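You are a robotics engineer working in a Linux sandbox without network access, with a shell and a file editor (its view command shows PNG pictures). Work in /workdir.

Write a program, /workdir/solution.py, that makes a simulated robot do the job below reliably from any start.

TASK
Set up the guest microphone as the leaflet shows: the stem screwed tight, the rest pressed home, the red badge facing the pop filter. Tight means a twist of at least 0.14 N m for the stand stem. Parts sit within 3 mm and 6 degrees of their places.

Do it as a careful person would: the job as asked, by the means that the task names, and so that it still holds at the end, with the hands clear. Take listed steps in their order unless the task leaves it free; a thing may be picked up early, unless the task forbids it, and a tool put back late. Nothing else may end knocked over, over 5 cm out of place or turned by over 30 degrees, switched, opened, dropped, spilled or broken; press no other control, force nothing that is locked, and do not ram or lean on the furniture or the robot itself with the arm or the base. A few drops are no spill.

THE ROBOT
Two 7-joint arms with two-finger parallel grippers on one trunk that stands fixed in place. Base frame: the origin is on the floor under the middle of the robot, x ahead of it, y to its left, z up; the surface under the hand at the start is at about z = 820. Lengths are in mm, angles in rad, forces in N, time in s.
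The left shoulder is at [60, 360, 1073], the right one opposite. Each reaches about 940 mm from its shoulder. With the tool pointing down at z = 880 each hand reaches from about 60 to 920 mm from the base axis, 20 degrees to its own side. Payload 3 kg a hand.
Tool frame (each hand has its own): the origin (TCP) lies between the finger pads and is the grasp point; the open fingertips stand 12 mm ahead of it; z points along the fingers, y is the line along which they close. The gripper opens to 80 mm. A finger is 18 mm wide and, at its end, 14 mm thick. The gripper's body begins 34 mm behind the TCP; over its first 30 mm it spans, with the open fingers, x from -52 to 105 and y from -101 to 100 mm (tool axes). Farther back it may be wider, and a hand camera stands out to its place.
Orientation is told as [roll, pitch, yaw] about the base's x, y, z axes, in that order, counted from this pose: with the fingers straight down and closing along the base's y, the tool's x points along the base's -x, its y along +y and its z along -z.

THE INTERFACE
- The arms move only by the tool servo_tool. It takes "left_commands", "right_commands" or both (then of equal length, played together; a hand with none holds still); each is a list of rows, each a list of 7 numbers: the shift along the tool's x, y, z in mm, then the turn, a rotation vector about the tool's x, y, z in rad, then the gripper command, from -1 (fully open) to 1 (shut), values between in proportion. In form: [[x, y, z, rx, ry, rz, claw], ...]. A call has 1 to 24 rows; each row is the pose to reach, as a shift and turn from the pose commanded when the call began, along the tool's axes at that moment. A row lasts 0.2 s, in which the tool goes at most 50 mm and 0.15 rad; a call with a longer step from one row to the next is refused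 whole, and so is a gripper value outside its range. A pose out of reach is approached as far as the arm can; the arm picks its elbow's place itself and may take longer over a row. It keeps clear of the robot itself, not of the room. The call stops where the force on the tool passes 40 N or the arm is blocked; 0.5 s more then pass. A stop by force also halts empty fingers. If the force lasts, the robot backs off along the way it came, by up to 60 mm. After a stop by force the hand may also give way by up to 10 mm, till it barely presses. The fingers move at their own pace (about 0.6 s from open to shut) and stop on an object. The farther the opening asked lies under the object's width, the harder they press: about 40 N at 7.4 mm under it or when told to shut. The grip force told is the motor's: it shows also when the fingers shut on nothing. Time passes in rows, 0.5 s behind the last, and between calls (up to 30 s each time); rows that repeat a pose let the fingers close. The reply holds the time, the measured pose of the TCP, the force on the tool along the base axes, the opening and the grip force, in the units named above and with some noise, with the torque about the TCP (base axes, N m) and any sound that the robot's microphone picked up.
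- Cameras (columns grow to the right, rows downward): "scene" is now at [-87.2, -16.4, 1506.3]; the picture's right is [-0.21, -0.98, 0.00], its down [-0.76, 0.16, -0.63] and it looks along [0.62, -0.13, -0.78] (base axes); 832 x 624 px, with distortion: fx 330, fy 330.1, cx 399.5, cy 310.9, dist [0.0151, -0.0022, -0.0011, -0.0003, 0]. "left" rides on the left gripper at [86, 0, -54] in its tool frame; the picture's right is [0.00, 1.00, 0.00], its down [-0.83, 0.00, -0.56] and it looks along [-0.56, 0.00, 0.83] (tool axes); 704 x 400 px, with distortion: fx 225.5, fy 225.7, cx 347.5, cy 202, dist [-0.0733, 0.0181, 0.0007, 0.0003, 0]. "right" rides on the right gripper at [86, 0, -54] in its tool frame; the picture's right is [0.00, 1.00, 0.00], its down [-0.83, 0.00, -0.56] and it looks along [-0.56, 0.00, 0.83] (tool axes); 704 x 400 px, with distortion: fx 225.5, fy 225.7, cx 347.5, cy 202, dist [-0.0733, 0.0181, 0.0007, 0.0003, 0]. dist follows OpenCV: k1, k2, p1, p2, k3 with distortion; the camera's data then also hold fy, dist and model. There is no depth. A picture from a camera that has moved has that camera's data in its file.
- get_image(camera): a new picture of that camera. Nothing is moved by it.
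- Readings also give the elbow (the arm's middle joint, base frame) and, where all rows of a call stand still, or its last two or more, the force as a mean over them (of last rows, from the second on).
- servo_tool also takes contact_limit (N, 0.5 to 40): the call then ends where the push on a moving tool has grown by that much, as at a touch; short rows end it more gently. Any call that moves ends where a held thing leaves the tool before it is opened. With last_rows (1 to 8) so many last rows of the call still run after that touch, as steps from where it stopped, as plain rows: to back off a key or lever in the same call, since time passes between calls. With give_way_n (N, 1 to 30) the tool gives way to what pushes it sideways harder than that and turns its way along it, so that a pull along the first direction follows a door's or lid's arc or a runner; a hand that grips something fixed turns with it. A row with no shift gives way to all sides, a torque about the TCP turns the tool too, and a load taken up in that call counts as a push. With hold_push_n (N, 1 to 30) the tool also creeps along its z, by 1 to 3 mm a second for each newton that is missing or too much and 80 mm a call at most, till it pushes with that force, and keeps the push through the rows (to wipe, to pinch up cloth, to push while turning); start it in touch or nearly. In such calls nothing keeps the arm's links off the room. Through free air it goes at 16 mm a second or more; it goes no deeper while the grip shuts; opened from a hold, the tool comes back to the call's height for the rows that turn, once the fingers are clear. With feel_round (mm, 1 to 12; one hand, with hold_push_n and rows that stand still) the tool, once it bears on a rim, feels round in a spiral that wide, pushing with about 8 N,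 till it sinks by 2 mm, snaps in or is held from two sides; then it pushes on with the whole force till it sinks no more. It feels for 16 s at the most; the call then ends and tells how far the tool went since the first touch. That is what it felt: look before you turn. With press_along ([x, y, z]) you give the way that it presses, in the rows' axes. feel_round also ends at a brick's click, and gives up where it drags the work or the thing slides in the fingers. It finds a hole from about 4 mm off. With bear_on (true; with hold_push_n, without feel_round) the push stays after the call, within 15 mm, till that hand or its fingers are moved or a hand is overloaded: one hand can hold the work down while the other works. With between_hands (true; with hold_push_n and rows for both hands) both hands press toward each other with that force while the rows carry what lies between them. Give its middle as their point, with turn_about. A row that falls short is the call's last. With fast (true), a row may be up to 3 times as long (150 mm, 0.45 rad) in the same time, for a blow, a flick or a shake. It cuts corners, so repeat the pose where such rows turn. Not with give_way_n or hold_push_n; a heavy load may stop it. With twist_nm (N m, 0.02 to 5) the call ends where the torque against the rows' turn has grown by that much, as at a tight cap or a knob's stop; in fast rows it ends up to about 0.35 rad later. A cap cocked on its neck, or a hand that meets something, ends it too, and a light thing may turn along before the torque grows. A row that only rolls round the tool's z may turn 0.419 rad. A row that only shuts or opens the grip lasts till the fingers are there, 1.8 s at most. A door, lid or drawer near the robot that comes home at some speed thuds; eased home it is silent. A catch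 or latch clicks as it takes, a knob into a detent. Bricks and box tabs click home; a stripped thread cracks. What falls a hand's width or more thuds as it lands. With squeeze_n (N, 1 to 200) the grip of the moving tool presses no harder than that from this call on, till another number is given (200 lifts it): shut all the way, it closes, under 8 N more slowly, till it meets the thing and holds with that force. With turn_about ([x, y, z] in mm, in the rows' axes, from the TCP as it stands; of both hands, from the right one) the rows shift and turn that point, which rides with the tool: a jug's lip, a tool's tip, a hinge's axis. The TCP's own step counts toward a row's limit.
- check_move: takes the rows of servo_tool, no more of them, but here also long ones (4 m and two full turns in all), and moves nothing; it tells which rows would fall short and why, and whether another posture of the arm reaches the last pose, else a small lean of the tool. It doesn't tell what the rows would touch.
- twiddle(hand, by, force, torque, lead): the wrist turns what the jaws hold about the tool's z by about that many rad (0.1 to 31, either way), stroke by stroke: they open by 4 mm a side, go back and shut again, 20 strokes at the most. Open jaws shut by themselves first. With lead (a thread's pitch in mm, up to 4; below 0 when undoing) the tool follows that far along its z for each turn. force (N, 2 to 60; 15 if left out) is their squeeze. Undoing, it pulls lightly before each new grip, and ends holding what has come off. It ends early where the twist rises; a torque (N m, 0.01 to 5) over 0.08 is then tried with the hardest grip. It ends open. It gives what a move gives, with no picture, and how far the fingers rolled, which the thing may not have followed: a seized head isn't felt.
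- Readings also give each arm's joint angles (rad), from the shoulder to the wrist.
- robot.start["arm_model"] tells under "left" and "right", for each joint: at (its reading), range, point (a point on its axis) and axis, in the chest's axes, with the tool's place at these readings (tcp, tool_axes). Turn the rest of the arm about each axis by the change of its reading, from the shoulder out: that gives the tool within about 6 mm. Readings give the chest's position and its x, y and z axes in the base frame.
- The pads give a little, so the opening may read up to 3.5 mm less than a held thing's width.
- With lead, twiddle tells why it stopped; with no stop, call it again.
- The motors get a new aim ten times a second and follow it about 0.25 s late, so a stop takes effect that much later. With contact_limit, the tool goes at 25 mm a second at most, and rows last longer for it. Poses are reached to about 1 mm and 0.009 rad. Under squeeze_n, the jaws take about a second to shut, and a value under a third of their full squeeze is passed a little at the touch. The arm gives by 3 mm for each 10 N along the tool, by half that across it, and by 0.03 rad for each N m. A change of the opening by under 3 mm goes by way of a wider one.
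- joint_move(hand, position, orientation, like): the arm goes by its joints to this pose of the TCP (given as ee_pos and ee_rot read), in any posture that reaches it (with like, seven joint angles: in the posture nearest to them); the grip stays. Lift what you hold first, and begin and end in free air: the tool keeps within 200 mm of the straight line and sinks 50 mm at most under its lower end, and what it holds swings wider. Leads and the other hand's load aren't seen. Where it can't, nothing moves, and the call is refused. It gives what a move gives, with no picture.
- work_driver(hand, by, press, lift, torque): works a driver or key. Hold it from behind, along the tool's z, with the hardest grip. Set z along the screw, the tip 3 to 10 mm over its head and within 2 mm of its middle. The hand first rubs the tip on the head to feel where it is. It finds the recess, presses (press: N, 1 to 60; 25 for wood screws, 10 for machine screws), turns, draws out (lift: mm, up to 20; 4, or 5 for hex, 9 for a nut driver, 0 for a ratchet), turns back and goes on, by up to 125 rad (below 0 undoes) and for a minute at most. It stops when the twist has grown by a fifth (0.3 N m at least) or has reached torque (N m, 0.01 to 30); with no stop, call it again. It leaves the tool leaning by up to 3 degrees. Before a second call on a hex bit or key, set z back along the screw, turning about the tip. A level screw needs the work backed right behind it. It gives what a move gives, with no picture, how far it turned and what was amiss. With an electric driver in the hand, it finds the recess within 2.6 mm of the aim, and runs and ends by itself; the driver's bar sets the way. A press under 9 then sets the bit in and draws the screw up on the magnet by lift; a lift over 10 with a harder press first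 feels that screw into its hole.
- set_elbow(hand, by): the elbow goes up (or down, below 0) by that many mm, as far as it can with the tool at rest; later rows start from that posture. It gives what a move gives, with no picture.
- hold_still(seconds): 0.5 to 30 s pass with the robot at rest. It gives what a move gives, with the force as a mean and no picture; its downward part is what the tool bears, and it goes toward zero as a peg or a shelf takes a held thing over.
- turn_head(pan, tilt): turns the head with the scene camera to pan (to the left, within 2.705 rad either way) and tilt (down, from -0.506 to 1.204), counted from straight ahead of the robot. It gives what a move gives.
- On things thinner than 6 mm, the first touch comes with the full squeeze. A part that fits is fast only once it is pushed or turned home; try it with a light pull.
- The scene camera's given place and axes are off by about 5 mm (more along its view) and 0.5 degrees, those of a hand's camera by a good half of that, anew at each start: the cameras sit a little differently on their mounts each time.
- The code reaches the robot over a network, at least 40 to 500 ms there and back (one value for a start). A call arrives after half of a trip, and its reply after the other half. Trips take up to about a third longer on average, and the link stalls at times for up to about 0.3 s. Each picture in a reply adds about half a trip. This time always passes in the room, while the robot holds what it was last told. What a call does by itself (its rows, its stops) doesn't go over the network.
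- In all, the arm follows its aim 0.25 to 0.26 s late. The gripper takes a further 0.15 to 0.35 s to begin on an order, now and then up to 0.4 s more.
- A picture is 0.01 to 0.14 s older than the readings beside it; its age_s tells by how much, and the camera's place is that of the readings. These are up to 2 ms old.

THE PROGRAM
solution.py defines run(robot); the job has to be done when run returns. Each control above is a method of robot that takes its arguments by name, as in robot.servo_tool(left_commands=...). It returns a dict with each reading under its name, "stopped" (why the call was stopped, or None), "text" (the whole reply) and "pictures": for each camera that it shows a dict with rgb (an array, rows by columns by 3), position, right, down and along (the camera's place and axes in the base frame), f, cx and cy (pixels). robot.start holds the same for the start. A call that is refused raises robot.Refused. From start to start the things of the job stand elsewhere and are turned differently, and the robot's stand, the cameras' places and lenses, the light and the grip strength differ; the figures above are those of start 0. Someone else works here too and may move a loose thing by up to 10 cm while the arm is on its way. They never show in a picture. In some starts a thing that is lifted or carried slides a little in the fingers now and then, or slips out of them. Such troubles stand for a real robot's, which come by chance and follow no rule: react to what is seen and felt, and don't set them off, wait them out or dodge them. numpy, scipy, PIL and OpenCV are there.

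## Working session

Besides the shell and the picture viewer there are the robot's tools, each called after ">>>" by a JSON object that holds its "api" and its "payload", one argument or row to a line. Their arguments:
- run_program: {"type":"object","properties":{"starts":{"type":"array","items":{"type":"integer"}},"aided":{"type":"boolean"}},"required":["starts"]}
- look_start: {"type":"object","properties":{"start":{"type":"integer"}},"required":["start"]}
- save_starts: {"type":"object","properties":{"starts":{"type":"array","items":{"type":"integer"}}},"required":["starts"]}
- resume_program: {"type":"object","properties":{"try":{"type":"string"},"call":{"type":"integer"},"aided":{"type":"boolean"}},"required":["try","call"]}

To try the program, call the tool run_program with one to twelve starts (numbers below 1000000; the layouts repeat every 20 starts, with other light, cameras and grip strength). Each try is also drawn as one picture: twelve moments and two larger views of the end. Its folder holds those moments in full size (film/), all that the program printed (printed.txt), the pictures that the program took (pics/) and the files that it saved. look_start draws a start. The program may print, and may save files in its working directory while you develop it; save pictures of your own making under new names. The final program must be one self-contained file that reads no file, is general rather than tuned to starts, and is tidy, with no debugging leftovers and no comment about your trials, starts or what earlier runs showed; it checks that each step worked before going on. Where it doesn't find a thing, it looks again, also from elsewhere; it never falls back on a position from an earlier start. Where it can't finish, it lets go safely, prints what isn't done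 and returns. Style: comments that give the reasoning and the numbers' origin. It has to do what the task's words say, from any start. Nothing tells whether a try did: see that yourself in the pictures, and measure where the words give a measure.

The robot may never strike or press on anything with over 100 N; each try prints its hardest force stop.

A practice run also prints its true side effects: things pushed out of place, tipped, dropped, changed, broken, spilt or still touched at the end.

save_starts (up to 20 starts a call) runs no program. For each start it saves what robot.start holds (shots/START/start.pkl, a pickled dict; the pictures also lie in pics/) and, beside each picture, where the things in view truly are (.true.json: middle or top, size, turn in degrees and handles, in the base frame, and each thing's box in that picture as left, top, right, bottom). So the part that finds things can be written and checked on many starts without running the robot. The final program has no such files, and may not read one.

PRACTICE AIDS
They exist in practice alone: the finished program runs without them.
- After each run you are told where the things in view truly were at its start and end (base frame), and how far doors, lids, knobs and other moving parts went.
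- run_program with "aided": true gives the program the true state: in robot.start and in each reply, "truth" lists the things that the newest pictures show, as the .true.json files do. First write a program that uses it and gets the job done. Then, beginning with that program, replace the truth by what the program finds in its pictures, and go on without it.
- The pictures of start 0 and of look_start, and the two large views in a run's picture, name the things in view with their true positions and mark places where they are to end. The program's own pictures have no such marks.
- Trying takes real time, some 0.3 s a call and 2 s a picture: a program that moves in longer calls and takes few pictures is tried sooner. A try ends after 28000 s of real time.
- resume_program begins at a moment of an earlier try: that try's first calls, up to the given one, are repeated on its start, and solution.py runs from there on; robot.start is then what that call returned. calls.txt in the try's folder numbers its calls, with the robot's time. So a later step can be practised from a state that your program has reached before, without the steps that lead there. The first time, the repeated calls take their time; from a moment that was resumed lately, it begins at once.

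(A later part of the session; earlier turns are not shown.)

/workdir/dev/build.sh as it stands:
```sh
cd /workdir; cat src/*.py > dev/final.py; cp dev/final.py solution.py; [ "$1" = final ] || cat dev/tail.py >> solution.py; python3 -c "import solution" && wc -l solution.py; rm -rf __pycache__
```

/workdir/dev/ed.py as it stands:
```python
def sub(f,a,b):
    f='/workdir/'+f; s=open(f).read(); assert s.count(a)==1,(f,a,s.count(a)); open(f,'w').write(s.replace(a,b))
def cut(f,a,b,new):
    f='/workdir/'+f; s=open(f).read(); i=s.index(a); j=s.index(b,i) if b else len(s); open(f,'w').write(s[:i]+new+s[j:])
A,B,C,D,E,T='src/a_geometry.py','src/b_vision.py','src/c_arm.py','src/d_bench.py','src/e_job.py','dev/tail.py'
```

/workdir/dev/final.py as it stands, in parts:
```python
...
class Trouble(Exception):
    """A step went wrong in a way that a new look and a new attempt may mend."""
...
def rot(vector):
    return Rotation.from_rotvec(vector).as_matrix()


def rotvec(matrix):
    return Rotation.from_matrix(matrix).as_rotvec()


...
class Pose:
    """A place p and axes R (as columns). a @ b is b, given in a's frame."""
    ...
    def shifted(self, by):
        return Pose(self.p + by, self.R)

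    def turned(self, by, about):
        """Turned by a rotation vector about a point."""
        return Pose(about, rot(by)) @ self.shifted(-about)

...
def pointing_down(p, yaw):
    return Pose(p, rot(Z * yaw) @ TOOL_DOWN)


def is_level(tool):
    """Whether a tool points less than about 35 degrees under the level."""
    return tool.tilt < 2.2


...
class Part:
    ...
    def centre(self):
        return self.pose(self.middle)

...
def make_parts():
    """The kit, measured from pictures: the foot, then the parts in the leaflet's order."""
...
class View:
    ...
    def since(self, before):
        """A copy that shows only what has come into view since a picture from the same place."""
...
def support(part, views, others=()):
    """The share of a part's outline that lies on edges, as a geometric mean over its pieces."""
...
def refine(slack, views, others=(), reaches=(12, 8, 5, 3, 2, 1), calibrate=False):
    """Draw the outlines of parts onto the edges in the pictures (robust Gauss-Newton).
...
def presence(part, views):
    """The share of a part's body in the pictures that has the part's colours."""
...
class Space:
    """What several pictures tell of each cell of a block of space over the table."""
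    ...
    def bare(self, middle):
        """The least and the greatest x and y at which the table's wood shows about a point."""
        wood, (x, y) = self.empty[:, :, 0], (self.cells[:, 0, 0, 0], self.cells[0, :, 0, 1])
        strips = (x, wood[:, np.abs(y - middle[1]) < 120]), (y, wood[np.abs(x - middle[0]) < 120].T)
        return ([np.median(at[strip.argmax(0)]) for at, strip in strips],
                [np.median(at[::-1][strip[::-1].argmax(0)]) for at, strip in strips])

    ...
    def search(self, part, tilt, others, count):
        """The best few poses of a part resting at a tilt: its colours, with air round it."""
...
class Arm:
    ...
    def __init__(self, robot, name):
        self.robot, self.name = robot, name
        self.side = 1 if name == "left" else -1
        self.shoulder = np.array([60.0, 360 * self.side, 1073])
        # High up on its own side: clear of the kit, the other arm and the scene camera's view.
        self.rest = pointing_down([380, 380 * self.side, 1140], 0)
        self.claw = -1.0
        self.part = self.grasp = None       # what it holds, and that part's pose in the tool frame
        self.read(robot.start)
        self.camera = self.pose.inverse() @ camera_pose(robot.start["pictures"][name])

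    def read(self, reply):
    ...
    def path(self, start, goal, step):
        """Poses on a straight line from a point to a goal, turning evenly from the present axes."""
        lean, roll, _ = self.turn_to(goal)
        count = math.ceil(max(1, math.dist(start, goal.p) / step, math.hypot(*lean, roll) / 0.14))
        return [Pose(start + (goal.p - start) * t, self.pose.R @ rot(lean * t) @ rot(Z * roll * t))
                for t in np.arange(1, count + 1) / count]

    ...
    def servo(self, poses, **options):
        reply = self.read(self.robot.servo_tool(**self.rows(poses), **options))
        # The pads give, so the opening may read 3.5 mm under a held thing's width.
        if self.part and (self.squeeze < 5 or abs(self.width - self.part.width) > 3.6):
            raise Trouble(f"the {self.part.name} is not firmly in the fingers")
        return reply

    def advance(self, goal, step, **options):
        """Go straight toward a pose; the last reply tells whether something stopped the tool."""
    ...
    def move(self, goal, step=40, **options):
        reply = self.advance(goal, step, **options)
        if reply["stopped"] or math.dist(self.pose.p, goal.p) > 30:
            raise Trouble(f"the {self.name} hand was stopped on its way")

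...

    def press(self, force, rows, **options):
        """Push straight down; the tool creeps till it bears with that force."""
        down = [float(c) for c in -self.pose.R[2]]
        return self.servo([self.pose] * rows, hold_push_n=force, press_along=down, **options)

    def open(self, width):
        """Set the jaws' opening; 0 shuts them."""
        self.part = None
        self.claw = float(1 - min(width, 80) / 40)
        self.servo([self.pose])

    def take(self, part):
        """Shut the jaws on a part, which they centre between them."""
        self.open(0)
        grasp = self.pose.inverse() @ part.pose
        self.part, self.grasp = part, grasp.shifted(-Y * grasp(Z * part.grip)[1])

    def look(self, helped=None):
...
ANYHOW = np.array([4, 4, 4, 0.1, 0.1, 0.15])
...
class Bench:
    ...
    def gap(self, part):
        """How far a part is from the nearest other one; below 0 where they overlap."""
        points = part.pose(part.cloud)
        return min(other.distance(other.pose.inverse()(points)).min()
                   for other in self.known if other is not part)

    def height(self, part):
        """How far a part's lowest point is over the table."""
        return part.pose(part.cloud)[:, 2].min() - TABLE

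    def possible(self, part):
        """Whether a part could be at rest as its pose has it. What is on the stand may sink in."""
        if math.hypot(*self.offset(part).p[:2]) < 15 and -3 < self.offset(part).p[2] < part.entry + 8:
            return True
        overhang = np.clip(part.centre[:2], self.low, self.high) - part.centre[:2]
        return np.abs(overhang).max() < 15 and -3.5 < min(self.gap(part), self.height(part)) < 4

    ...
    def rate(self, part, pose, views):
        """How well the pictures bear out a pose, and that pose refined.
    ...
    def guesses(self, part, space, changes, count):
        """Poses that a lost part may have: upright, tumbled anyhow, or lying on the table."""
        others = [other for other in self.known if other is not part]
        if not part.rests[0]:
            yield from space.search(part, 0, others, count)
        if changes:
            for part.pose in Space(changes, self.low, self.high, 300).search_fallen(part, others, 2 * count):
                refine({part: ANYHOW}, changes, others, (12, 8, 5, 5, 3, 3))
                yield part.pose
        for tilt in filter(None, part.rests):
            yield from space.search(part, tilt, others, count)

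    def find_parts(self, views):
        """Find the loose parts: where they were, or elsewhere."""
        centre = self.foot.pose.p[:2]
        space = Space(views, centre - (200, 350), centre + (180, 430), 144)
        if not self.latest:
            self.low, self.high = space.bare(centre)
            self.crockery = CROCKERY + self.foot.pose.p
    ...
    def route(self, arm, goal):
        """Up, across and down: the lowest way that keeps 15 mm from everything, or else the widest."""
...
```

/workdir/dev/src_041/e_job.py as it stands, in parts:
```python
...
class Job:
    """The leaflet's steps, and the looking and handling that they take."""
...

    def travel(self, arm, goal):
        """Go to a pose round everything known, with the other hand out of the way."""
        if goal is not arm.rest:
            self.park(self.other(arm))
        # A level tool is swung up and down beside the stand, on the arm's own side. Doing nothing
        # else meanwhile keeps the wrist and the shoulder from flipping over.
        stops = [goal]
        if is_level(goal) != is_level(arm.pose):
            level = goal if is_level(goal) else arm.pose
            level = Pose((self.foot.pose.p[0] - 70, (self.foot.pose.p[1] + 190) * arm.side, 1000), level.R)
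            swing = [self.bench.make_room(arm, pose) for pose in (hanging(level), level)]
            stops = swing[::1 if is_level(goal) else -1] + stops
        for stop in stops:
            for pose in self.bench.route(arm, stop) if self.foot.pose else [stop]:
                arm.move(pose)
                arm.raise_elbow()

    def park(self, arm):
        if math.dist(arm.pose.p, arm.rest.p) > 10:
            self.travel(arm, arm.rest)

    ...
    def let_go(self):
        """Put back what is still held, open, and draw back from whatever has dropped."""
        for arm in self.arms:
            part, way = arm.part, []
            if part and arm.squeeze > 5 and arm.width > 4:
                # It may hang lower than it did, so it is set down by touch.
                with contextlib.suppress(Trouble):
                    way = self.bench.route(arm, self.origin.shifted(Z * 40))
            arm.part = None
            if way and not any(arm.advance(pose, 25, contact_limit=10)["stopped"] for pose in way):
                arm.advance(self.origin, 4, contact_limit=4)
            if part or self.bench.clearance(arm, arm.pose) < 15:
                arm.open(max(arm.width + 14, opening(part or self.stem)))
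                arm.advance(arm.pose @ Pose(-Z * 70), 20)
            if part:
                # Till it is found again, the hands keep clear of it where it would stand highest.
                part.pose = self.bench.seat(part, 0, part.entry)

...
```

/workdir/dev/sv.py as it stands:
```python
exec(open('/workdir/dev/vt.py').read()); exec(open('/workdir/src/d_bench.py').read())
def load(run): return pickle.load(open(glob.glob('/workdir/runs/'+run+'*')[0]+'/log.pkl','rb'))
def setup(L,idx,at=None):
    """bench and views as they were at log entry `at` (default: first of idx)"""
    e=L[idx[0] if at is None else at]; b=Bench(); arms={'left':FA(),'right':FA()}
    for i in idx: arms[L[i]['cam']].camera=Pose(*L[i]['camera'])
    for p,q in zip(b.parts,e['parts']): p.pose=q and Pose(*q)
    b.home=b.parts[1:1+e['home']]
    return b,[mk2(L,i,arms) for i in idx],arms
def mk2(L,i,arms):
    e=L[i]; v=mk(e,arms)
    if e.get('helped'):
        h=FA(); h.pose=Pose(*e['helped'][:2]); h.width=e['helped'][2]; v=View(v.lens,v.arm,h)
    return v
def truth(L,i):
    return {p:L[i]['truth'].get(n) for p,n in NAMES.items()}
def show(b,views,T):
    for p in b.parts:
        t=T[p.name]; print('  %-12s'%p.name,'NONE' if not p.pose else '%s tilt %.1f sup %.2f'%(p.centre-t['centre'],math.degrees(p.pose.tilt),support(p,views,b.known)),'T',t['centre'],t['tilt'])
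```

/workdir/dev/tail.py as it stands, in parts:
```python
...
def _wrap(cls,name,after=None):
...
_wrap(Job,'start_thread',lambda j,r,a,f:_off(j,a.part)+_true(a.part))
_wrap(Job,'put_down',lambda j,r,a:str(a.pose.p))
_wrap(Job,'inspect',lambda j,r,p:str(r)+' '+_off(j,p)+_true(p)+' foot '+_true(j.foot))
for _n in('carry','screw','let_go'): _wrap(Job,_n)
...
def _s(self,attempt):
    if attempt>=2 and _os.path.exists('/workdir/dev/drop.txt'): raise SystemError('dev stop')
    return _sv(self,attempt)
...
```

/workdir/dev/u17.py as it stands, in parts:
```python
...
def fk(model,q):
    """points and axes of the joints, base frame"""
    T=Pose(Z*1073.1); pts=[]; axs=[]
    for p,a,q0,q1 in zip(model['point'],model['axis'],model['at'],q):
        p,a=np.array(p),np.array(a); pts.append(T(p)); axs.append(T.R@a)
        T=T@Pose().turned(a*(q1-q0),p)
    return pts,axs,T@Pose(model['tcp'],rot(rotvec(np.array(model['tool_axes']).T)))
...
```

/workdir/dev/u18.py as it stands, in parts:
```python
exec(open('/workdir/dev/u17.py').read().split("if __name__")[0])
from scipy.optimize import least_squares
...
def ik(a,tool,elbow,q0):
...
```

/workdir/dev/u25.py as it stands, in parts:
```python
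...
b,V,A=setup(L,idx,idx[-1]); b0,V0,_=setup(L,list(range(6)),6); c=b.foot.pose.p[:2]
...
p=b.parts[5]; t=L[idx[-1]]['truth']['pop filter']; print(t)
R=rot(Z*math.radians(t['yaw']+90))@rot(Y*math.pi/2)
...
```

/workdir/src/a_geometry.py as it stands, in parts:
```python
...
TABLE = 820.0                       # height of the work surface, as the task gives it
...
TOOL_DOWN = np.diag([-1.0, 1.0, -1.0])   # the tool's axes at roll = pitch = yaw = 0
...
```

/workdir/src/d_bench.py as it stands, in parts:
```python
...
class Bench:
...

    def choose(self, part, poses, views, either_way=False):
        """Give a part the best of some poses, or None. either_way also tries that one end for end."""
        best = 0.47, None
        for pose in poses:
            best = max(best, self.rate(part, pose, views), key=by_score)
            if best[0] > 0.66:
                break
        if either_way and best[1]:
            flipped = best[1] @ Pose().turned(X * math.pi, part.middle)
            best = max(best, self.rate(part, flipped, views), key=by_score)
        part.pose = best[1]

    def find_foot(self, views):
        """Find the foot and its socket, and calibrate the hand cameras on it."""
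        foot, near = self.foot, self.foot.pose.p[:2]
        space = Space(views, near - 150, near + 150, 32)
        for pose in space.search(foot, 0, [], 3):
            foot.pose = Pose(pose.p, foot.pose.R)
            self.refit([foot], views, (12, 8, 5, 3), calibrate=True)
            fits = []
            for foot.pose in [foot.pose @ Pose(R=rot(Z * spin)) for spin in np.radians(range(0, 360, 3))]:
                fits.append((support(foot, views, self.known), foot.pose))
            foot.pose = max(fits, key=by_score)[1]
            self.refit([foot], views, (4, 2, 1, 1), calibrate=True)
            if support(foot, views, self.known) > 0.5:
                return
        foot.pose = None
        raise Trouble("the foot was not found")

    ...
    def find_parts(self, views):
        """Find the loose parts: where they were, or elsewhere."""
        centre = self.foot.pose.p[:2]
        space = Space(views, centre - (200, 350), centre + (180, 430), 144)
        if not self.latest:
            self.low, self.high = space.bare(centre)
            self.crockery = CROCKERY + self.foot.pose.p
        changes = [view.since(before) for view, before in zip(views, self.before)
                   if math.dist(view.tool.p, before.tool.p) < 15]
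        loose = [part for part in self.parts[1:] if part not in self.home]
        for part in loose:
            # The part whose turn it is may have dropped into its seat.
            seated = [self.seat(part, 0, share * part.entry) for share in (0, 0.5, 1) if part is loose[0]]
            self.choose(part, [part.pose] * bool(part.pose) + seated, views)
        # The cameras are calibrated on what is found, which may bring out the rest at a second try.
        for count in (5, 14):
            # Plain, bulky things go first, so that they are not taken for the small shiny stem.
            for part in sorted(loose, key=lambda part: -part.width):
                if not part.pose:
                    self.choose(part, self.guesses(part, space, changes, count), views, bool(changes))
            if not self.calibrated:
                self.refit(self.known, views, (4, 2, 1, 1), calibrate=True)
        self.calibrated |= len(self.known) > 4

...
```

View /tmp/v.png

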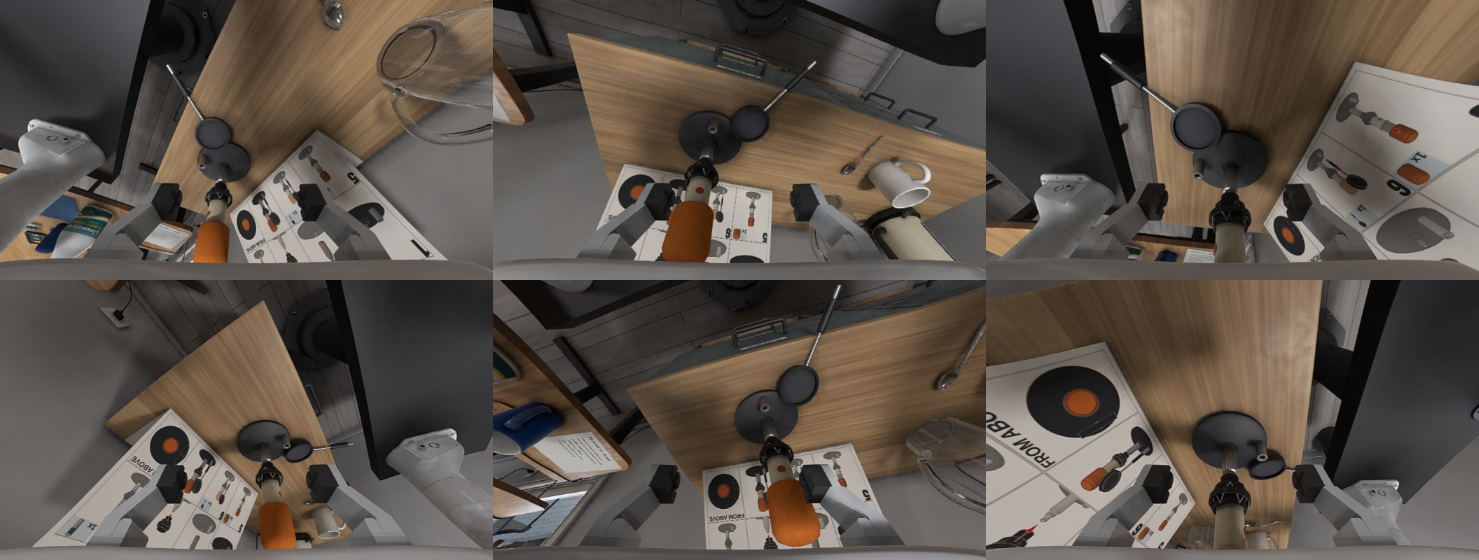

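```bash
cd /workdir && python3 - <<'EOF'
exec(open('dev/ed.py').read())
sub(D,'''        """How far a part's lowest point is over the table."""
        return part.pose(part.cloud)[:, 2].min() - TABLE
''','''        """How far a part's lowest point is over the table. What overhangs the front edge may dip."""
        x, _, z = part.pose(part.cloud).T
        return z[x > self.low[0]].min(initial=z.max()) - TABLE
''')
sub(C,'''    def press(self, force, rows, **options):''','''    def roll_upper_arm(self, angle):
        """Turn the third joint to an angle and the first against it; the tool ends where it is."""
        first, second, third, *rest = self.joints
        turn = Rotation.from_matrix(self.pose.R @ TOOL_DOWN).as_euler("xyz")
        with contextlib.suppress(self.robot.Refused):
            self.read(self.robot.joint_move(hand=self.name, position=self.pose.p.tolist(),
                                            orientation=turn.tolist(),
                                            like=[first + third - angle, second, angle, *rest]))

    def press(self, force, rows, **options):''')
EOF
python3 dev/u25.py | head -12; cat > dev/u26.py <<'EOF'
exec(open('/workdir/dev/u18.py').read().split("if __name__")[0])
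# how far the tool strays when the joints go straight from one upper-arm roll to another
for p in((350,125,1000),(400,125,1000),(400,25,1000),(550,125,1000),(650,125,1000)):
    h=pointing_down(p,math.pi); Q=[]
    for q3 in(0.9,-0.4):
        def r(q): t=fk(M['left'],q)[2]; return np.r_[t.p-h.p,200*rotvec(t.R@h.R.T),100*(q[2]-q3)]
        Q.append(least_squares(r,[.5-q3,-.2,q3,2.5,0,.9,-2.6]).x)
    t=fk(M['left'],(Q[0]+Q[1])/2)[2]; print(p,Q[0],Q[1],(t.p-h.p).round(),np.degrees(rotvec(t.R@h.R.T)).round())
EOF
python3 dev/u26.py; grep -h "joint_m" runs/0[34]*/all.txt | cut -c1-260 | head
```

```text
[(14, 'pick'), (15, 'pick'), (16, 'carry measure_held'), (17, 'survey'), (18, 'survey'), (19, 'survey'), (20, 'survey'), (21, 'survey'), (22, 'survey'), (23, 'survey'), (24, 'survey'), (25, 'survey'), (26, 'survey'), (27, 'survey'), (28, 'survey'), (29, 'survey'), (30, 'survey'), (31, 'survey')]
[np.float64(315.4034708790275), np.float64(-343.0362450680773)] [np.float64(599.4034708790275), np.float64(360.9637549319227)]
{'name': 'pop filter', 'centre': [345.0, 39.0, 827.0], 'size': [80.0, 14.0, 208.0], 'yaw': 60.0, 'tilt': 82, 'foot_top_z': [801.0, 853.0]}
true 0 -0.06 [346.1  38.1 827. ] [-0.9  0.5 -0. ] False 0.9296028880866426 0.13167409957295564
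true 3.141592653589793 0.333211067659149 [344.5  38.9 827.9] [ 0.9 -0.5 -0. ] True 0.9672727272727273 0.393211067659149
0 [344.  37. 828.] [-1.   0.2  0. ] 0.26
1 [330.  38. 831.] [-1.   0.   0.2] -0.06
2 [336.  44. 826.] [-0.9  0.5 -0. ] -0.06
3 [331.  44. 829.] [-1.   0.3  0.2] -0.06
4 [336.  42. 832.] [-1.   0.   0.1] 0.24
5 [ 391. -449.  891.] [-0.1 -1.   0. ] -0.06
6 [367.   8. 900.] [-0.3 -0.3  0.9] -0.06
 497.0 #237 joint_move left positio=[380.0, 380.0, 1140.0] orienta=[0, 0, 0] like=[0, -0.8, 0, 2.6, 0, 1.3, 0] [380.1, 379.9, 1140.5] [ 0. -0. -0.] [-0.  -0.8 -0.   2.6 -0.   1.3 -0. ] [-100.4, 363.0, 1357.0] 79.9 0.1 [0.5, 0.3, 0.9] 
 698.6 #345 joint_move left positio=[380.0, 380.0, 1140.0] orienta=[0, 0, 0] like=[0, -0.8, 0, 2.6, 0, 1.3, 0] [379.9, 379.9, 1140.1] [0. 0. 0.] [-0.  -0.8 -0.   2.6 -0.   1.3 -0. ] [-98.8, 358.7, 1359.9] 34.6 0.0 [0.1, 0.3, 0.6] 
 341.0 #123 joint_move left positio=[380.0, 380.0, 1140.0] orienta=[0, 0, 0] like=[0, -0.8, 0, 2.6, 0, 1.3, 0] [433.6, 293.6, 1120.3] [-17.  27. -28.] [-1.9  0.4  2.1  2.1 -0.1  1.7 -0. ] [97.8, 461.0, 1380.1] 46.8 0.0 [0.3, -0.1, 0.0] the left wrist leant on 
 367.5 #134 joint_move left positio=[380.0, 380.0, 1140.0] orienta=[0, 0, 0] like=[0, -0.8, 0, 2.6, 0, 1.3, 0] [380.2, 380.1, 1139.9] [-0.  0. -0.] [-0.  -0.8 -0.   2.6 -0.   1.3 -0. ] [-101.1, 359.4, 1361.8] 79.6 0.0 [0.1, -0.6, -0.4] 
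 583.2 #227 joint_move left positio=[380.0, 380.0, 1140.0] orienta=[0, 0, 0] like=[0, -0.8, 0, 2.6, 0, 1.3, 0] [379.6, 379.4, 1140.1] [0. 0. 0.] [-0.  -0.8 -0.   2.6 -0.   1.3 -0. ] [-99.1, 357.3, 1355.3] 46.8 0.2 [0.0, -0.3, 0.0] 
 805.8 #325 joint_move left positio=[380.0, 380.0, 1140.0] orienta=[0, 0, 0] like=[0, -0.8, 0, 2.6, 0, 1.3, 0] [379.6, 380.2, 1140.0] [0. 0. 0.] [-0.  -0.8 -0.   2.6 -0.   1.3 -0. ] [-100.5, 358.8, 1359.6] 46.6 0.1 [0.0, 0.0, 0.6] 
 800.9 #332 joint_move left positio=[381.3, -88.9, 1179.8] orienta=[0, 0, 0] like=[0.95, 0, 0, 1.8, 0, 1.3, 0.95] [381.1, -89.3, 1179.6] [0. 0. 0.] [ 0.7 -0.   0.2  1.8  0.   1.4  0.9] [100.2, 297.4, 1393.4] 80.0 0.1 [0.5, 0.8, -0.4] 
 996.0 #50 joint_move left positio=[380.0, -88.7, 1179.6] orienta=[0, 0, 0] like=[0.95, 0, 0, 1.8, 0, 1.3, 0.95] [380.6, -88.7, 1179.7] [ 0. -0.  0.] [ 0.7 -0.   0.3  1.8  0.   1.4  0.9] [102.0, 300.0, 1392.5] 80.2 0.1 [0.3, -0.4, 0.3] Traceback (most recent call last):
  File "/workdir/dev/u26.py", line 1, in <module>
    exec(open('/workdir/dev/u18.py').read().split("if __name__")[0])
    ~~~~^^^^^^^^^^^^^^^^^^^^^^^^^^^^^^^^^^^^^^^^^^^^^^^^^^^^^^^^^^^^
  File "<string>", line 1
    exec(open('/workdir/dev/u17.py').read().split("
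                                                  ^
SyntaxError: unterminated string literal (detected at line 1)
```

```bash
cd /workdir && sed -i "1s/.*/exec(open('\/workdir\/dev\/u17.py').read().split('if __name__')[0]); from scipy.optimize import least_squares; np.set_printoptions(precision=2,suppress=True); M=pickle.load(open('\/workdir\/shots\/0\/start.pkl','rb'))['arm_model']/" dev/u26.py && python3 dev/u26.py; cat > dev/u27.py <<'EOF'
exec(open('/workdir/dev/u25.py').read().split("for s in(0,math.pi)")[0])
for roll in(-.2,0,.2):
    R2=rot(Z*math.radians(t['yaw']-90))@rot(Y*math.radians(82))@rot(Z*roll); pose=Pose(np.array(t['centre'])-R2@p.middle,R2)
    p.pose=pose; refine({p:ANYHOW},V,b.known,(8,5,3,2,1)); print(roll,p.centre,p.pose.R[:,2].round(2),p.pose.R[:,0].round(2),'sup %.2f'%support(p,V,b.known),'gap %.1f h %.1f'%(b.gap(p),b.height(p)),b.possible(p))
for n in range(3):
    idx=[i for i,e in enumerate(L) if e['tag']=='survey' and i>16][6*n:6*n+6]
    bb,V,A=setup(L,idx,idx[-1]); bb.low,bb.high=b.low,b.high; bb.latest=V; bb.calibrated=True; bb.before=setup(L,list(range(8,14)),14)[1]
    t0=time.time(); bb.find_parts(V); q=bb.parts[5]; print(n,q.pose and (q.centre,q.pose.R[:,2].round(2),support(q,V,bb.known)),round(time.time()-t0))
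EOF
python3 dev/u27.py | tail -6
```

```text
(350, 125, 1000) [-0.22 -0.68  0.9   2.68  0.62  1.02 -2.94] [ 1.07 -0.47 -0.4   2.71 -0.23  0.88 -2.28] [-4. -1. 46.] [-3. -2. -0.]
(400, 125, 1000) [-0.3  -0.48  0.9   2.58  0.47  0.93 -2.9 ] [ 1.   -0.33 -0.4   2.6  -0.17  0.86 -2.41] [-1. -3. 37.] [-3. -2. -0.]
(400, 25, 1000) [-0.13 -0.19  0.9   2.4   0.19  0.87 -2.51] [ 1.18 -0.13 -0.4   2.4  -0.06  0.86 -2.32] [ 0. -2. 17.] [-2. -1. -0.]
(550, 125, 1000) [-0.44  0.11  0.9   2.18 -0.11  0.9  -2.62] [ 0.84  0.08 -0.4   2.18  0.04  0.9  -2.72] [ -2.   1. -11.] [ 1.  1. -0.]
(650, 125, 1000) [-0.41  0.49  0.9   1.8  -0.43  1.06 -2.49] [ 0.74  0.35 -0.4   1.81  0.16  1.01 -2.87] [-13.  -0. -51.] [ 3.  5. -1.]
-0.2 [344.2  40.1 825.6] [ 0.9 -0.5  0.2] [ 0.1 -0.2 -1. ] sup 0.58 gap 0.8 h -5.8 False
0 [344.5  39.7 824.5] [ 0.9 -0.5  0.1] [ 0.1 -0.  -1. ] sup 0.53 gap -5.3 h -6.0 False
0.2 [344.   39.6 824.9] [ 0.8 -0.5  0.1] [ 0.2  0.1 -1. ] sup 0.53 gap -6.2 h -6.1 False
0 None 32
1 None 14
2 None 36
```

```bash
cd /workdir && python3 - <<'EOF'
exec(open('dev/ed.py').read())
cut(D,'''        x, _, z = part.pose(part.cloud).T
        return z[x >''','''    def possible''','''        x, _, z = (part.pose(part.cloud) - TABLE * Z).T
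        return max(z.min(), z[x > self.low[0] + 25].min(initial=0))

''')
sub(E,'''    def travel(self, arm, goal):''','''    def travel(self, arm, goal, **options):''')
sub(E,'''        for stop in stops:
            for pose in self.bench.route(arm, stop) if self.foot.pose else [stop]:
                arm.move(pose)
''','''        for stop in stops:
            # An upper arm that leans back and is rolled inward lays the forearm in line with the
            # rising tool; the wrist would lock there and the elbow dive against the trunk.
            if is_level(stop) and not is_level(arm.pose) and arm.joints[1] < 0.1 and arm.joints[2] > 0:
                arm.roll_upper_arm(-0.4)
            for pose in self.bench.route(arm, stop) if self.foot.pose else [stop]:
                arm.move(pose, **options)
''')
cut(E,'''            part, way = arm.part, []''','''            if part or self.bench.clearance''','''            part = arm.part
            if part and arm.squeeze > 5 and arm.width > 4:
                # It may hang lower than it did, by a neck of another width; it is set down by touch.
                arm.girth = arm.width
                with contextlib.suppress(Trouble):
                    self.travel(arm, self.origin.shifted(Z * 40), contact_limit=10)
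                    arm.advance(self.origin, 4, contact_limit=4)
''')
sub(C,'''        self.read(robot.start)
''','''        self.girth = 0.0                    # the width by which that part is held
        self.read(robot.start)
''')
sub(C,'abs(self.width - self.part.width) > 3.6','abs(self.width - self.girth) > 3.6')
sub(C,'''        self.part, self.grasp = part, grasp.shifted(-Y * grasp(Z * part.grip)[1])
''','''        self.part, self.girth = part, part.width
        self.grasp = grasp.shifted(-Y * grasp(Z * part.grip)[1])
''')
sub(T,'''if attempt>=2 and _os.path.exists('/workdir/dev/drop.txt'): raise SystemError('dev stop')''','''if attempt>=2 and (_os.path.exists('/workdir/dev/drop.txt') or _os.path.exists('/workdir/dev/stop.txt')): raise SystemError('dev stop')''')
sub(T,'''_wrap(Job,'put_down',lambda j,r,a:str(a.pose.p))''','''_wrap(Job,'put_down',lambda j,r,a:str(a.pose.p))
_wrap(Arm,'roll_upper_arm',lambda a,r,x:'%s %s'%(a.pose.p,np.array(a.joints)))''')
open('dev/tail.py','a').write('''
# a made-up trouble over the seat, once for each part named in dev/inject.txt
if _os.path.exists('/workdir/dev/inject.txt'):
    _I=set(open('/workdir/dev/inject.txt').read().strip().split(',')); _lu=Job.line_up
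    def _lu2(self,arm,spin):
        _lu(self,arm,spin)
        if arm.part.name in _I: _I.discard(arm.part.name); raise Trouble('made-up trouble with the '+arm.part.name)
    Job.line_up=_lu2
''')
EOF
sed -n '/def let_go/,/def work/p' src/e_job.py; python3 dev/u27.py | tail -6
```

```text
    def let_go(self):
        """Put back what is still held, open, and draw back from whatever has dropped."""
        for arm in self.arms:
            part = arm.part
            if part and arm.squeeze > 5 and arm.width > 4:
                # It may hang lower than it did, by a neck of another width; it is set down by touch.
                arm.girth = arm.width
                with contextlib.suppress(Trouble):
                    self.travel(arm, self.origin.shifted(Z * 40), contact_limit=10)
                    arm.advance(self.origin, 4, contact_limit=4)
            if part or self.bench.clearance(arm, arm.pose) < 15:
                arm.open(max(arm.width + 14, opening(part or self.stem)))
                arm.advance(arm.pose @ Pose(-Z * 70), 20)
            if part:
                # Till it is found again, the hands keep clear of it where it would stand highest.
                part.pose = self.bench.seat(part, 0, part.entry)

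    def work(self):
-0.2 [344.2  40.1 825.6] [ 0.9 -0.5  0.2] [ 0.1 -0.2 -1. ] sup 0.58 gap 0.8 h 0.0 True
0 [344.5  39.7 824.5] [ 0.9 -0.5  0.1] [ 0.1 -0.  -1. ] sup 0.53 gap -5.3 h 0.0 False
0.2 [344.   39.6 824.9] [ 0.8 -0.5  0.1] [ 0.2  0.1 -1. ] sup 0.53 gap -6.2 h -1.5 False
0 None 38
1 None 16
2 None 39
```

```bash
cd /workdir && cat > dev/u28.py <<'EOF'
exec(open('/workdir/dev/u25.py').read().split("for s in(0,math.pi)")[0])
sp=Space(V,c-(200,350),c+(180,430),144); p.pose=None
others=[o for o in b.known if o is not p]
for k,pose in enumerate(sp.search(p,math.pi/2,others,9)):
    p.pose=pose; s='%d %s %s gap %.0f pres %.2f |'%(k,p.centre.round(),pose.R[:,2].round(1),b.gap(p),presence(p,V))
    if b.gap(p)<0 and presence(p,V)>0.6:
        side=np.cross(pose.R[:,2],Z)
        for a in(-.3,-.15,0,.15,.3):
            r=b.rate(p,pose.turned(side*a,pose(p.middle)).shifted(Z*2),V); s+=' %.2f'%r[0]
    print(s)
EOF
python3 dev/u28.py | tail -18; grep -h -A14 "INJECT pop\|pop filter is not firmly" runs/0[234]*/trace.txt | grep "INJECT\|pop filter at\|pop filter NONE\|TROUBLE" | grep -v "track\|measure" | cut -c1-170 | head -30
```

```text
0 [451.  53. 827.] [-0.9 -0.5  0. ] gap 0 pres 0.62 |
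1 [451.  53. 827.] [0.9 0.5 0. ] gap 32 pres 0.64 |
2 [343.  65. 827.] [ 0.7 -0.7  0. ] gap 4 pres 0.90 |
3 [343.  65. 827.] [-0.7  0.7  0. ] gap 4 pres 0.89 |
4 [447.  53. 827.] [-0.7 -0.7  0. ] gap -1 pres 0.60 |
5 [447.  53. 827.] [0.7 0.7 0. ] gap 19 pres 0.61 |
6 [347.  41. 827.] [ 0.9 -0.5  0. ] gap -1 pres 0.95 | 0.32 -0.06 0.34 0.48 0.37
7 [347.  41. 827.] [-0.9  0.5  0. ] gap -7 pres 0.93 | 0.13 0.07 -0.06 -0.06 -0.06
8 [463.  65. 827.] [-0.9 -0.5  0. ] gap 3 pres 0.55 |
9 [463.  65. 827.] [0.9 0.5 0. ] gap 36 pres 0.56 |
10 [459.  41. 827.] [-1.  -0.3  0. ] gap 2 pres 0.57 |
11 [459.  41. 827.] [1.  0.3 0. ] gap 22 pres 0.60 |
12 [439.  41. 827.] [-0.9 -0.5  0. ] gap 0 pres 0.50 |
13 [439.  41. 827.] [0.9 0.5 0. ] gap 28 pres 0.63 |
14 [451.  65. 827.] [0.9 0.5 0. ] gap 42 pres 0.59 |
15 [451.  65. 827.] [-0.9 -0.5  0. ] gap 10 pres 0.56 |
16 [447.  53. 827.] [1.  0.3 0. ] gap 29 pres 0.61 |
17 [447.  53. 827.] [-1.  -0.3  0. ] gap 19 pres 0.45 |
 385.0   TROUBLE the pop filter is not firmly in the fingers | pop filter T[449 27 827] y-96 t90
          pop filter at [450.   26.9 826.4] tilt 90.2 spin -172.3 T[449 27 827] y-96 t90
 516.6   TROUBLE the pop filter is not firmly in the fingers | pop filter T[422 -64 958] y-85 t5
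          pop filter at [414.2 -65.  954.3] tilt 0.1 spin 174.6 T[414 -65 955] y-96 t0
 535.5   TROUBLE the pop filter is not firmly in the fingers | pop filter T[571 -163 858] y-9 t80
          pop filter NONE T[563 -166 837] y-9 t95
 582.6  TROUBLE the pop filter was not found | pop filter T[563 -166 837] y-9 t95
 758.5   TROUBLE the pop filter is not firmly in the fingers | pop filter T[688 176 827] y-91 t90
          pop filter at [687.5 176.4 826.6] tilt 90.7 spin -169.1 T[688 176 827] y-91 t90
 547.0   INJECT pop filter 55 T[464 -10 1011] y-90 t0
 550.0   TROUBLE the pop filter is not firmly in the fingers | pop filter T[464 -10 938] y-90 t0
          pop filter at [431.5 185.1 827. ] tilt 90.0 spin -154.8 T[432 184 827] y-90 t90
 497.2   TROUBLE the pop filter is not firmly in the fingers | pop filter T[394 190 830] y-96 t92
          pop filter at [394.2 190.  827. ] tilt 90.0 spin -130.6 T[394 190 827] y-96 t90
 888.6   INJECT pop filter 10 T[463 -53 1005] y-90 t0
 891.5   TROUBLE the pop filter is not firmly in the fingers | pop filter T[463 -53 935] y-96 t10
          pop filter at [454.  167.7 827. ] tilt 90.0 spin -156.0 T[454 167 827] y-86 t90
```

```bash
cd /workdir && grep -l "T\[563 -166 837\]" runs/*/trace.txt; python3 - <<'EOF'
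exec(open('dev/ed.py').read())
sub(D,'''        for tilt in filter(None, part.rests):
            yield from space.search(part, tilt, others, count)
''','''        for tilt in filter(None, part.rests):
            for pose in space.search(part, tilt, others, count):
                part.pose = pose
                # Where it would touch a neighbour, either end may be propped up on that.
                leans = (0.2, 0.1, -0.1, -0.2) if changes and self.gap(part) < 1 else ()
                yield pose
                for lean in leans:
                    yield pose.turned(np.cross(pose.R[:, 2], Z) * lean, pose(part.middle)).shifted(Z * 3)
''')
EOF
python3 dev/u27.py | tail -3; ls dev/*.py | tr '\n' ' '
```

```text
runs/023_start117/trace.txt
0 None 48
1 None 15
2 None 46
dev/aid.py dev/base.py dev/col.py dev/e1.py dev/e10.py dev/e2.py dev/e3.py dev/e4.py dev/e5.py dev/e6.py dev/e7.py dev/e8.py dev/e9.py dev/ed.py dev/final.py dev/g1.py dev/g2.py dev/kin.py dev/logv.py dev/pick.py dev/shape.py dev/sheet.py dev/sum.py dev/sv.py dev/t1.py dev/t2.py dev/t3.py dev/t4.py dev/t5.py dev/t6.py dev/t7.py dev/t8.py dev/t9.py dev/tail.py dev/u1.py dev/u10.py dev/u11.py dev/u12.py dev/u13.py dev/u14.py dev/u15.py dev/u16.py dev/u17.py dev/u18.py dev/u19.py dev/u2.py dev/u20.py dev/u21.py dev/u22.py dev/u23.py dev/u24.py dev/u25.py dev/u26.py dev/u27.py dev/u28.py dev/u3.py dev/u4.py dev/u5.py dev/u6.py dev/u7.py dev/u8.py dev/u9.py dev/vis0.py dev/vt.py 
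```

```bash
cd /workdir && cat > dev/u29.py <<'EOF'
exec(open('/workdir/dev/sv.py').read())
def trial(run,first,before,edge,k=5):
    L=load(run); S=[i for i,e in enumerate(L) if e['tag']=='survey' and i>=first]
    b0,V0,_=setup(L,list(range(6)),6); c=b0.foot.pose.p[:2]; low,high=Space(V0,c-(200,350),c+(180,430),8).bare(c)
    for n in range(3):
        idx=S[6*n:6*n+6]; b,V,A=setup(L,idx,idx[-1]); b.low,b.high=low,high; p=b.parts[k]; p.pose=None
        W=setup(L,list(range(before,before+6)),before+6)[1]
        ch=[v.since(w) for v,w in zip(V,W) if math.dist(v.tool.p,w.tool.p)<15]
        sp=Space(V,c-(200,350),c+(180,430),144); t0=time.time()
        R=sorted([b.rate(p,pose,V) for pose in b.guesses(p,sp,ch,5)],key=by_score,reverse=True)
        print(n,len(ch),len(R),'%.0fs'%(time.time()-t0),[(round(f,2),q(p.middle).round().tolist(),q.R[:,2].round(1).tolist()) for f,q in R[:3]])
        best=R[0]; rg=np.random.default_rng(0); s=''
        for _ in range(16):
            q=best[1].turned(rg.normal(0,0.08,3),best[1](p.middle)).shifted(rg.normal(0,2,3))
            best=max(best,b.rate(p,q,V),key=by_score); s+=' %.2f'%best[0]
        print('   ',s,best[1](p.middle).round(),best[1].R[:,2].round(2),'%.0fs'%(time.time()-t0))
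trial('046_start216',17,8,0)
EOF
python3 dev/u29.py; grep -n "survey\|TROUBLE" runs/023_start117/trace.txt | tail -8 | cut -c1-140
```

```text
0 6 36 14s [(0.44, [345.0, 40.0, 827.0], [0.8, -0.5, 0.2]), (0.32, [345.0, 41.0, 832.0], [0.9, -0.5, -0.0]), (0.27, [339.0, 44.0, 826.0], [-1.0, 0.1, 0.0])]
     0.44 0.44 0.53 0.53 0.53 0.53 0.53 0.53 0.53 0.53 0.53 0.53 0.53 0.53 0.53 0.53 [344.  40. 825.] [ 0.9 -0.5  0.2] 19s
1 0 10 5s [(0.23, [356.0, 54.0, 827.0], [0.7, -0.7, 0.0]), (0.21, [338.0, 55.0, 827.0], [-0.6, 0.8, -0.1]), (0.2, [463.0, 25.0, 827.0], [-1.0, -0.3, 0.0])]
     0.23 0.23 0.23 0.23 0.23 0.23 0.23 0.23 0.30 0.33 0.33 0.33 0.33 0.33 0.33 0.33 [349.  46. 835.] [ 0.8 -0.6 -0.1] 9s
2 6 28 13s [(0.3, [336.0, 41.0, 834.0], [-1.0, -0.0, 0.0]), (0.28, [327.0, 45.0, 822.0], [-1.0, 0.0, -0.1]), (0.25, [342.0, 42.0, 826.0], [-1.0, 0.1, 0.0])]
     0.30 0.30 0.30 0.30 0.30 0.30 0.30 0.30 0.30 0.30 0.30 0.30 0.30 0.30 0.30 0.30 [336.  41. 834.] [-1. -0.  0.] 18s
118: 670.6  survey  #335 L69 back 156 cams [ 87.8   4.5 -50.6] [ 84.5  -1.1 -52.9]
125: 684.1    TROUBLE the pop filter is not where it was | pop filter T[563 -166 837] y-9 t95
129: 720.0  survey  #359 L76 back 138 cams [ 86.9   2.7 -51.4] [ 86.8  -0.7 -51.6]
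137: 731.1   TROUBLE the right hand was stopped on its way | 
140: 768.2  survey  #382 L82 back 148 cams [ 87.4   2.5 -49.7] [ 85.7  -2.4 -52.2]
148: 777.1   TROUBLE the right hand was stopped on its way | 
151: 813.5  survey  #405 L88 back 146 cams [ 87.7   2.9 -50.6] [ 85.2  -2.1 -52.5]
159: 822.2   TROUBLE the right hand was stopped on its way | 
```

```bash
cd /workdir && python3 - <<'EOF'
exec(open('dev/ed.py').read())
cut(D,'''    def choose(self, part, poses, views, either_way=False):''','''    def find_foot''','''    def choose(self, part, poses, views, fallen=False):
        """Give a part the best of some poses, or None if that is not borne out.

        A part that may have fallen is also tried end for end, and shaken out of a near miss.
        """
        best, random = (0.28, None), np.random.default_rng(0)
        for pose in poses:
            best = max(best, self.rate(part, pose, views), key=by_score)
            if best[0] > 0.66:
                break
        if fallen and best[1]:
            flipped = best[1] @ Pose().turned(X * math.pi, part.middle)
            best = max(best, self.rate(part, flipped, views), key=by_score)
            for _ in range(16 if best[0] < 0.55 else 0):
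                shake = Pose(random.normal(0, 2, 3)).turned(random.normal(0, 0.08, 3), part.middle)
                best = max(best, self.rate(part, best[1] @ shake, views), key=by_score)
        part.pose = best[1] if best[0] > 0.47 else None

''')
sub(D,'if changes and self.gap(part) < 1 else ()','if self.before and self.gap(part) < 1 else ()')
sub(D,'self.choose(part, self.guesses(part, space, changes, count), views, bool(changes))','self.choose(part, self.guesses(part, space, changes, count), views, bool(self.before))')
EOF
cat > dev/u30.py <<'EOF'
exec(open('/workdir/dev/sv.py').read())
from multiprocessing import Pool
NEW=Bench; exec(open('/workdir/dev/src_041/d_bench.py').read()); OLD=Bench
NN=['microphone foot','stand stem','shock mount','guest microphone','foam hood','pop filter']
def cases(f):
    try: L=pickle.load(open(f,'rb'))
    except Exception: return []
    if not L or 'home' not in L[0] or not L[-1]['truth']: return []
    S=[];i=0
    while i+6<=len(L):
        if all(L[k]['tag']=='survey' for k in range(i,i+6)) and [L[k]['cam'][0] for k in range(i,i+6)]==list('lllrrr'): S.append(i); i+=6
        else: i+=1
    out=[];seen=set()
    for s in S[1:]:
        e=L[s+5]; first=[t for t in S if L[t]['home']==e['home']][0]
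        if first==s: continue
        P=make_parts0
        for k in range(e['home']+1,6):
            t=e['truth'].get(NN[k]); q=e['parts'][k]
            if t and (not q or math.dist(Pose(*q)(P[k].middle),t['centre'])>20):
                key=(k,tuple(np.round(np.array(t['centre'])/8)))
                if key not in seen and t['centre'][2]>800: seen.add(key); out.append((f,s,first)); break
    return out
make_parts0=make_parts()
def one(c):
    global Bench
    f,s,first=c; L=pickle.load(open(f,'rb')); res=f.split('/')[-2]+' %d'%s; T=L[s+5]['truth']; bad=False
    for Bench in(OLD,NEW):
        b0,V0,_=setup(L,list(range(6)),6); cc=b0.foot.pose.p[:2]
        b,V,A=setup(L,list(range(s,s+6)),s+5); b.low,b.high=Space(V0,cc-(200,350),cc+(180,430),8).bare(cc)
        b.before=setup(L,list(range(first,first+6)),s+5)[1]; b.latest=V; b.calibrated=True
        b.find_foot(V); t0=time.time(); b.find_parts(V); res+=' | %.0fs'%(time.time()-t0)
        for k in range(len(b.home)+1,6):
            p=b.parts[k]; t=T[NN[k]]
            if not p.pose: res+=' %s NONE(t%d)'%(p.name,t['tilt']); bad=True
            elif math.dist(p.centre,t['centre'])>7 or abs(math.degrees(p.pose.tilt)-t['tilt'])>12: res+=' %s WRONG %.0f mm t%.0f/%d'%(p.name,math.dist(p.centre,t['centre']),math.degrees(p.pose.tilt),t['tilt']); bad=True
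    print('BAD' if bad else 'ok',res,flush=True)
C_=sum([cases(f) for f in sorted(glob.glob('/workdir/runs/0[234]*/log.pkl')) if f.split('/')[-2][:3]>='027'],[]); print(len(C_),flush=True)
with Pool(2) as P: P.map(one,C_,1)
EOF
OMP_NUM_THREADS=1 nohup python3 dev/u30.py > /tmp/u30.txt 2>&1 &
sleep 420; cat /tmp/u30.txt | grep -v "^ok"; grep -c "^ok" /tmp/u30.txt
```

```text
56
39
```

```bash
cd /workdir && for i in $(seq 50); do pgrep -f dev/u30.py >/dev/null || break; sleep 10; done; grep -v "^ok" /tmp/u30.txt; grep -c "^ok" /tmp/u30.txt; echo 4 > dev/home.txt; touch dev/stop.txt; echo "pop filter" > dev/inject.txt; sh dev/build.sh
```

```text
56
BAD 046_start216 17 | 36s pop filter NONE(t82) | 20s
55
1587 solution.py
```

>>> {"api": "resume_program", "payload": {
  "try": "042_start216",
  "call": 257,
  "aided": true
}}

```text
start 216: the program ran to its end; ended at 952 s after 200 calls; force stops 0; side effects: none; picture: runs/048_start216/film.png
truly, at the start (base frame, mm): guest microphone middle [474.0, -197.0, 884.0], turned -165.0 degrees; stand stem middle [366.0, -127.0, 855.0], turned 56.0 degrees; shock mount middle [480.0, 75.0, 845.0], turned -85.0 degrees; foam hood middle [530.0, -286.0, 851.0], turned 25.0 degrees; pop filter middle [481.0, 168.0, 827.0], turned -88.0 degrees; on air switch middle [808.0, -415.0, 1120.0], turned to -0.0 degrees (shut 0.0, open 24.0); leaflet middle [699.0, -65.0, 953.0], turned -90.0 degrees; water jug middle [630.0, 330.0, 925.0], turned -90.0 degrees; microphone foot middle [470.0, -65.0, 845.0], turned -90.0 degrees; tumbler middle [700.0, 100.0, 1368.0], turned -90.0 degrees; tumbler middle [700.0, 200.0, 1368.0], turned -90.0 degrees; succulent middle [710.0, -130.0, 1374.0], turned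 -90.0 degrees; teaspoon middle [420.0, 320.0, 827.0], turned -5.0 degrees; mug middle [430.0, 420.0, 867.0], turned 180.0 degrees; spray bottle trigger middle [222.0, -545.0, 1045.0], turned to -0.0 degrees (shut 0.0, open 20.0); cards drawer middle [463.0, -36.0, 691.0], slid to 0.0 (shut 0.0, open 300.0)
truly, at the end (base frame, mm): guest microphone middle [469.0, -64.0, 988.0], turned -93.0 degrees; stand stem middle [468.0, -65.0, 882.0], turned 116.0 degrees; shock mount middle [468.0, -65.0, 929.0], turned -100.0 degrees; foam hood middle [469.0, -64.0, 1034.0], turned 14.0 degrees; pop filter middle [412.0, -64.0, 954.0], turned -91.0 degrees; spray bottle trigger middle [222.0, -545.0, 1045.0], turned to -0.0 degrees (shut 0.0, open 20.0); mug middle [430.0, 420.0, 867.0], turned 180.0 degrees; teaspoon middle [418.0, 323.0, 827.0], turned -12.0 degrees; spray bottle middle [185.0, -545.0, 955.0], turned -180.0 degrees; mug middle [315.0, -560.0, 867.0], turned 110.0 degrees; water jug middle [630.0, 330.0, 925.0], turned -90.0 degrees; script sheet middle [455.0, -620.0, 820.0], its own corners [[369.0, -715.0, 820.0], [516.0, -733.0, 821.0], [541.0, -525.0, 820.0], [394.0, -507.0, 820.0]], 100% lying open; kettle switch middle [563.0, 613.0, 858.0], turned to 0.0 degrees (shut 0.0, open 14.0); mug middle [730.0, 370.0, 1369.0], turned 140.0 degrees; mug middle [685.0, 555.0, 1369.0], turned -110.0 degrees; tumbler middle [700.0, 200.0, 1368.0], turned -90.0 degrees
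truly, parts that move: on air switch turns from 0 (shut) to 24 (open) degrees: -0 at the start, -0 to -0 on the way, -0 at the end; spray bottle trigger turns from 0 (shut) to 20 (open) degrees: -0 at the start, -0 to -0 on the way, -0 at the end; cards drawer slides from 0 (shut) to 300 (open) mm: 0 at the start, 0 to 0 on the way, 0 at the end; kettle switch turns from 0 (shut) to 14 (open) degrees: 0 at the start, 0 to 0 on the way, 0 at the end; kettle lid turns from 0 (shut) to 82 (open) degrees: -0 at the start, -0 to -0 on the way, -0 at the end; stationery drawer slides from 0 (shut) to 300 (open) mm: 0 at the start, 0 to 0 on the way, 0 at the end; cleaning drawer slides from 0 (shut) to 300 (open) mm: 0 at the start, 0 to 0 on the way, 0 at the end
Trying again: the pop filter is not firmly in the fingers.
Trying again: made-up trouble with the pop filter.
The microphone is set up.
```

```bash
cd /workdir && cat runs/048_start216/trace.txt | grep -v "foot at\|track\|measure_held" | cut -c1-210; grep -A14 joint_move runs/048_start216/all.txt | cut -c1-20,21-400 | sed 's/positio.*like=[^]]*\]//' | cut -c1-200 | head -36
```

```text
 568.3   #9 set_elb l by=300 [339.7, -40.8, 1070.3] y15 w 79.6 | left hand out of reach, approached as far as the arm can: row 1
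 585.3  survey  #19 L5 edges -152 136 cams [ 87.7   3.  -56.6] [ 86.   -1.5 -54.8]
          pop filter at [537.5 262.5 826.9] tilt 90.0 spin -171.1 T[535 262 827] y-110 t90
 609.3   #27 servo_t l contact=5 [484.0, 281.7, 835.7] y-21 w 35.0 | stopped in row 8 (left hand): touch
 614.5  pick pop filter #32 L7 MAKESHIFT left yaw -21 pitch -180 w 12.7 g 22 clear 6
 628.0   #36 servo_t l contact=3 [471.5, 94.9, 836.8] y180 w 12.9 | stopped in row 8 (left hand): touch
 630.5  put_down left #38 L7 [471.5  95.5 868.3]
 648.6   #46 set_elb l by=300 [341.2, -37.6, 1069.2] y15 w 79.4 | left hand out of reach, approached as far as the arm can: row 1
 666.8  survey  #56 L13 edges -152 136 cams [ 87.7   3.  -56.6] [ 86.   -1.5 -54.8]
          pop filter at [415.6  96.  827.1] tilt 90.0 spin -89.7 T[415 95 827] y90 t90
 690.3  pick pop filter #69 L15 True left yaw 0 pitch 0 w 12.8 g 21 clear 31
 702.4   #74 servo_t l  [397.6, 124.8, 999.6] y178 w 0.1 | heard: thud stopped in row 11 (left hand): the held thing left the tool; the commanded pose is now the measured one
 702.4   TROUBLE the pop filter is not firmly in the fingers | pop filter T[458 122 827] y-85 t90
 706.4  let_go #76 L16 
 710.1   #78 set_elb l by=300 [398.0, 125.6, 1000.0] y178 w 35.3 | left hand out of reach, approached as far as the arm can: row 1
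 748.3  survey  #98 L22 edges -152 136 cams [ 87.7   3.  -56.6] [ 86.   -1.5 -54.8]
          pop filter at [459.3 123.2 827.4] tilt 90.2 spin 83.5 T[458 122 827] y-85 t90
 778.2  pick pop filter #112 L24 True left yaw -175 pitch -0 w 12.6 g 21 clear 42
 788.7   #118 set_elb l by=300 [403.6, -64.9, 946.6] y114 w 12.6 | left hand out of reach, approached as far as the arm can: row 1
 792.3  carry left #119 L25 
 801.9  TROUBLE made-up trouble with the pop filter | pop filter T[412 -64 979] y-91 t0
 832.2  let_go #136 L29 
 867.2  survey  #155 L35 edges -152 136 cams [ 87.7   3.  -56.6] [ 86.   -1.5 -54.8]
          pop filter at [459.5 121.  828.2] tilt 90.5 spin 39.7 T[459 120 827] y-85 t90
 895.2  pick pop filter #167 L37 True left yaw -175 pitch -0 w 12.4 g 21 clear 41
 905.5   #173 set_elb l by=300 [404.5, -66.2, 947.7] y164 w 12.4 | left hand out of reach, approached as far as the arm can: row 1
 909.2  carry left #174 L38 
 924.3    #188 servo_t l contact=4 [403.3, -64.3, 918.1] y-140 w 12.4 | stopped in row 4 (left hand): touch
 924.3   lower left #188 L44 off [-0.3  0.4 20.4] tilt 0.0 spin 0.4 T[413 -65 973] y-91 t0
 927.5   #189 servo_t l hold_pu=10 [403.2, -64.2, 899.5] y-81 w 12.4 | heard: snap
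 927.5  press_home left #189 L44 True off [-0.4  0.3  1.9] tilt 0.3 spin 0.4 T[412 -64 954] y-91 t0
 948.6  inspect pop filter #199 L46 True off [ 0.  -0.   0.6] tilt 0.0 spin -0.4 T[412 -64 954] y-91 t0 foot T[468 -65 845] y-91 t0
```

```bash
cd /workdir && rm -f dev/home.txt dev/stop.txt; echo "stem,shock mount,microphone,foam hood,pop filter" > dev/inject.txt; sh dev/build.sh
```

```text
1587 solution.py
```

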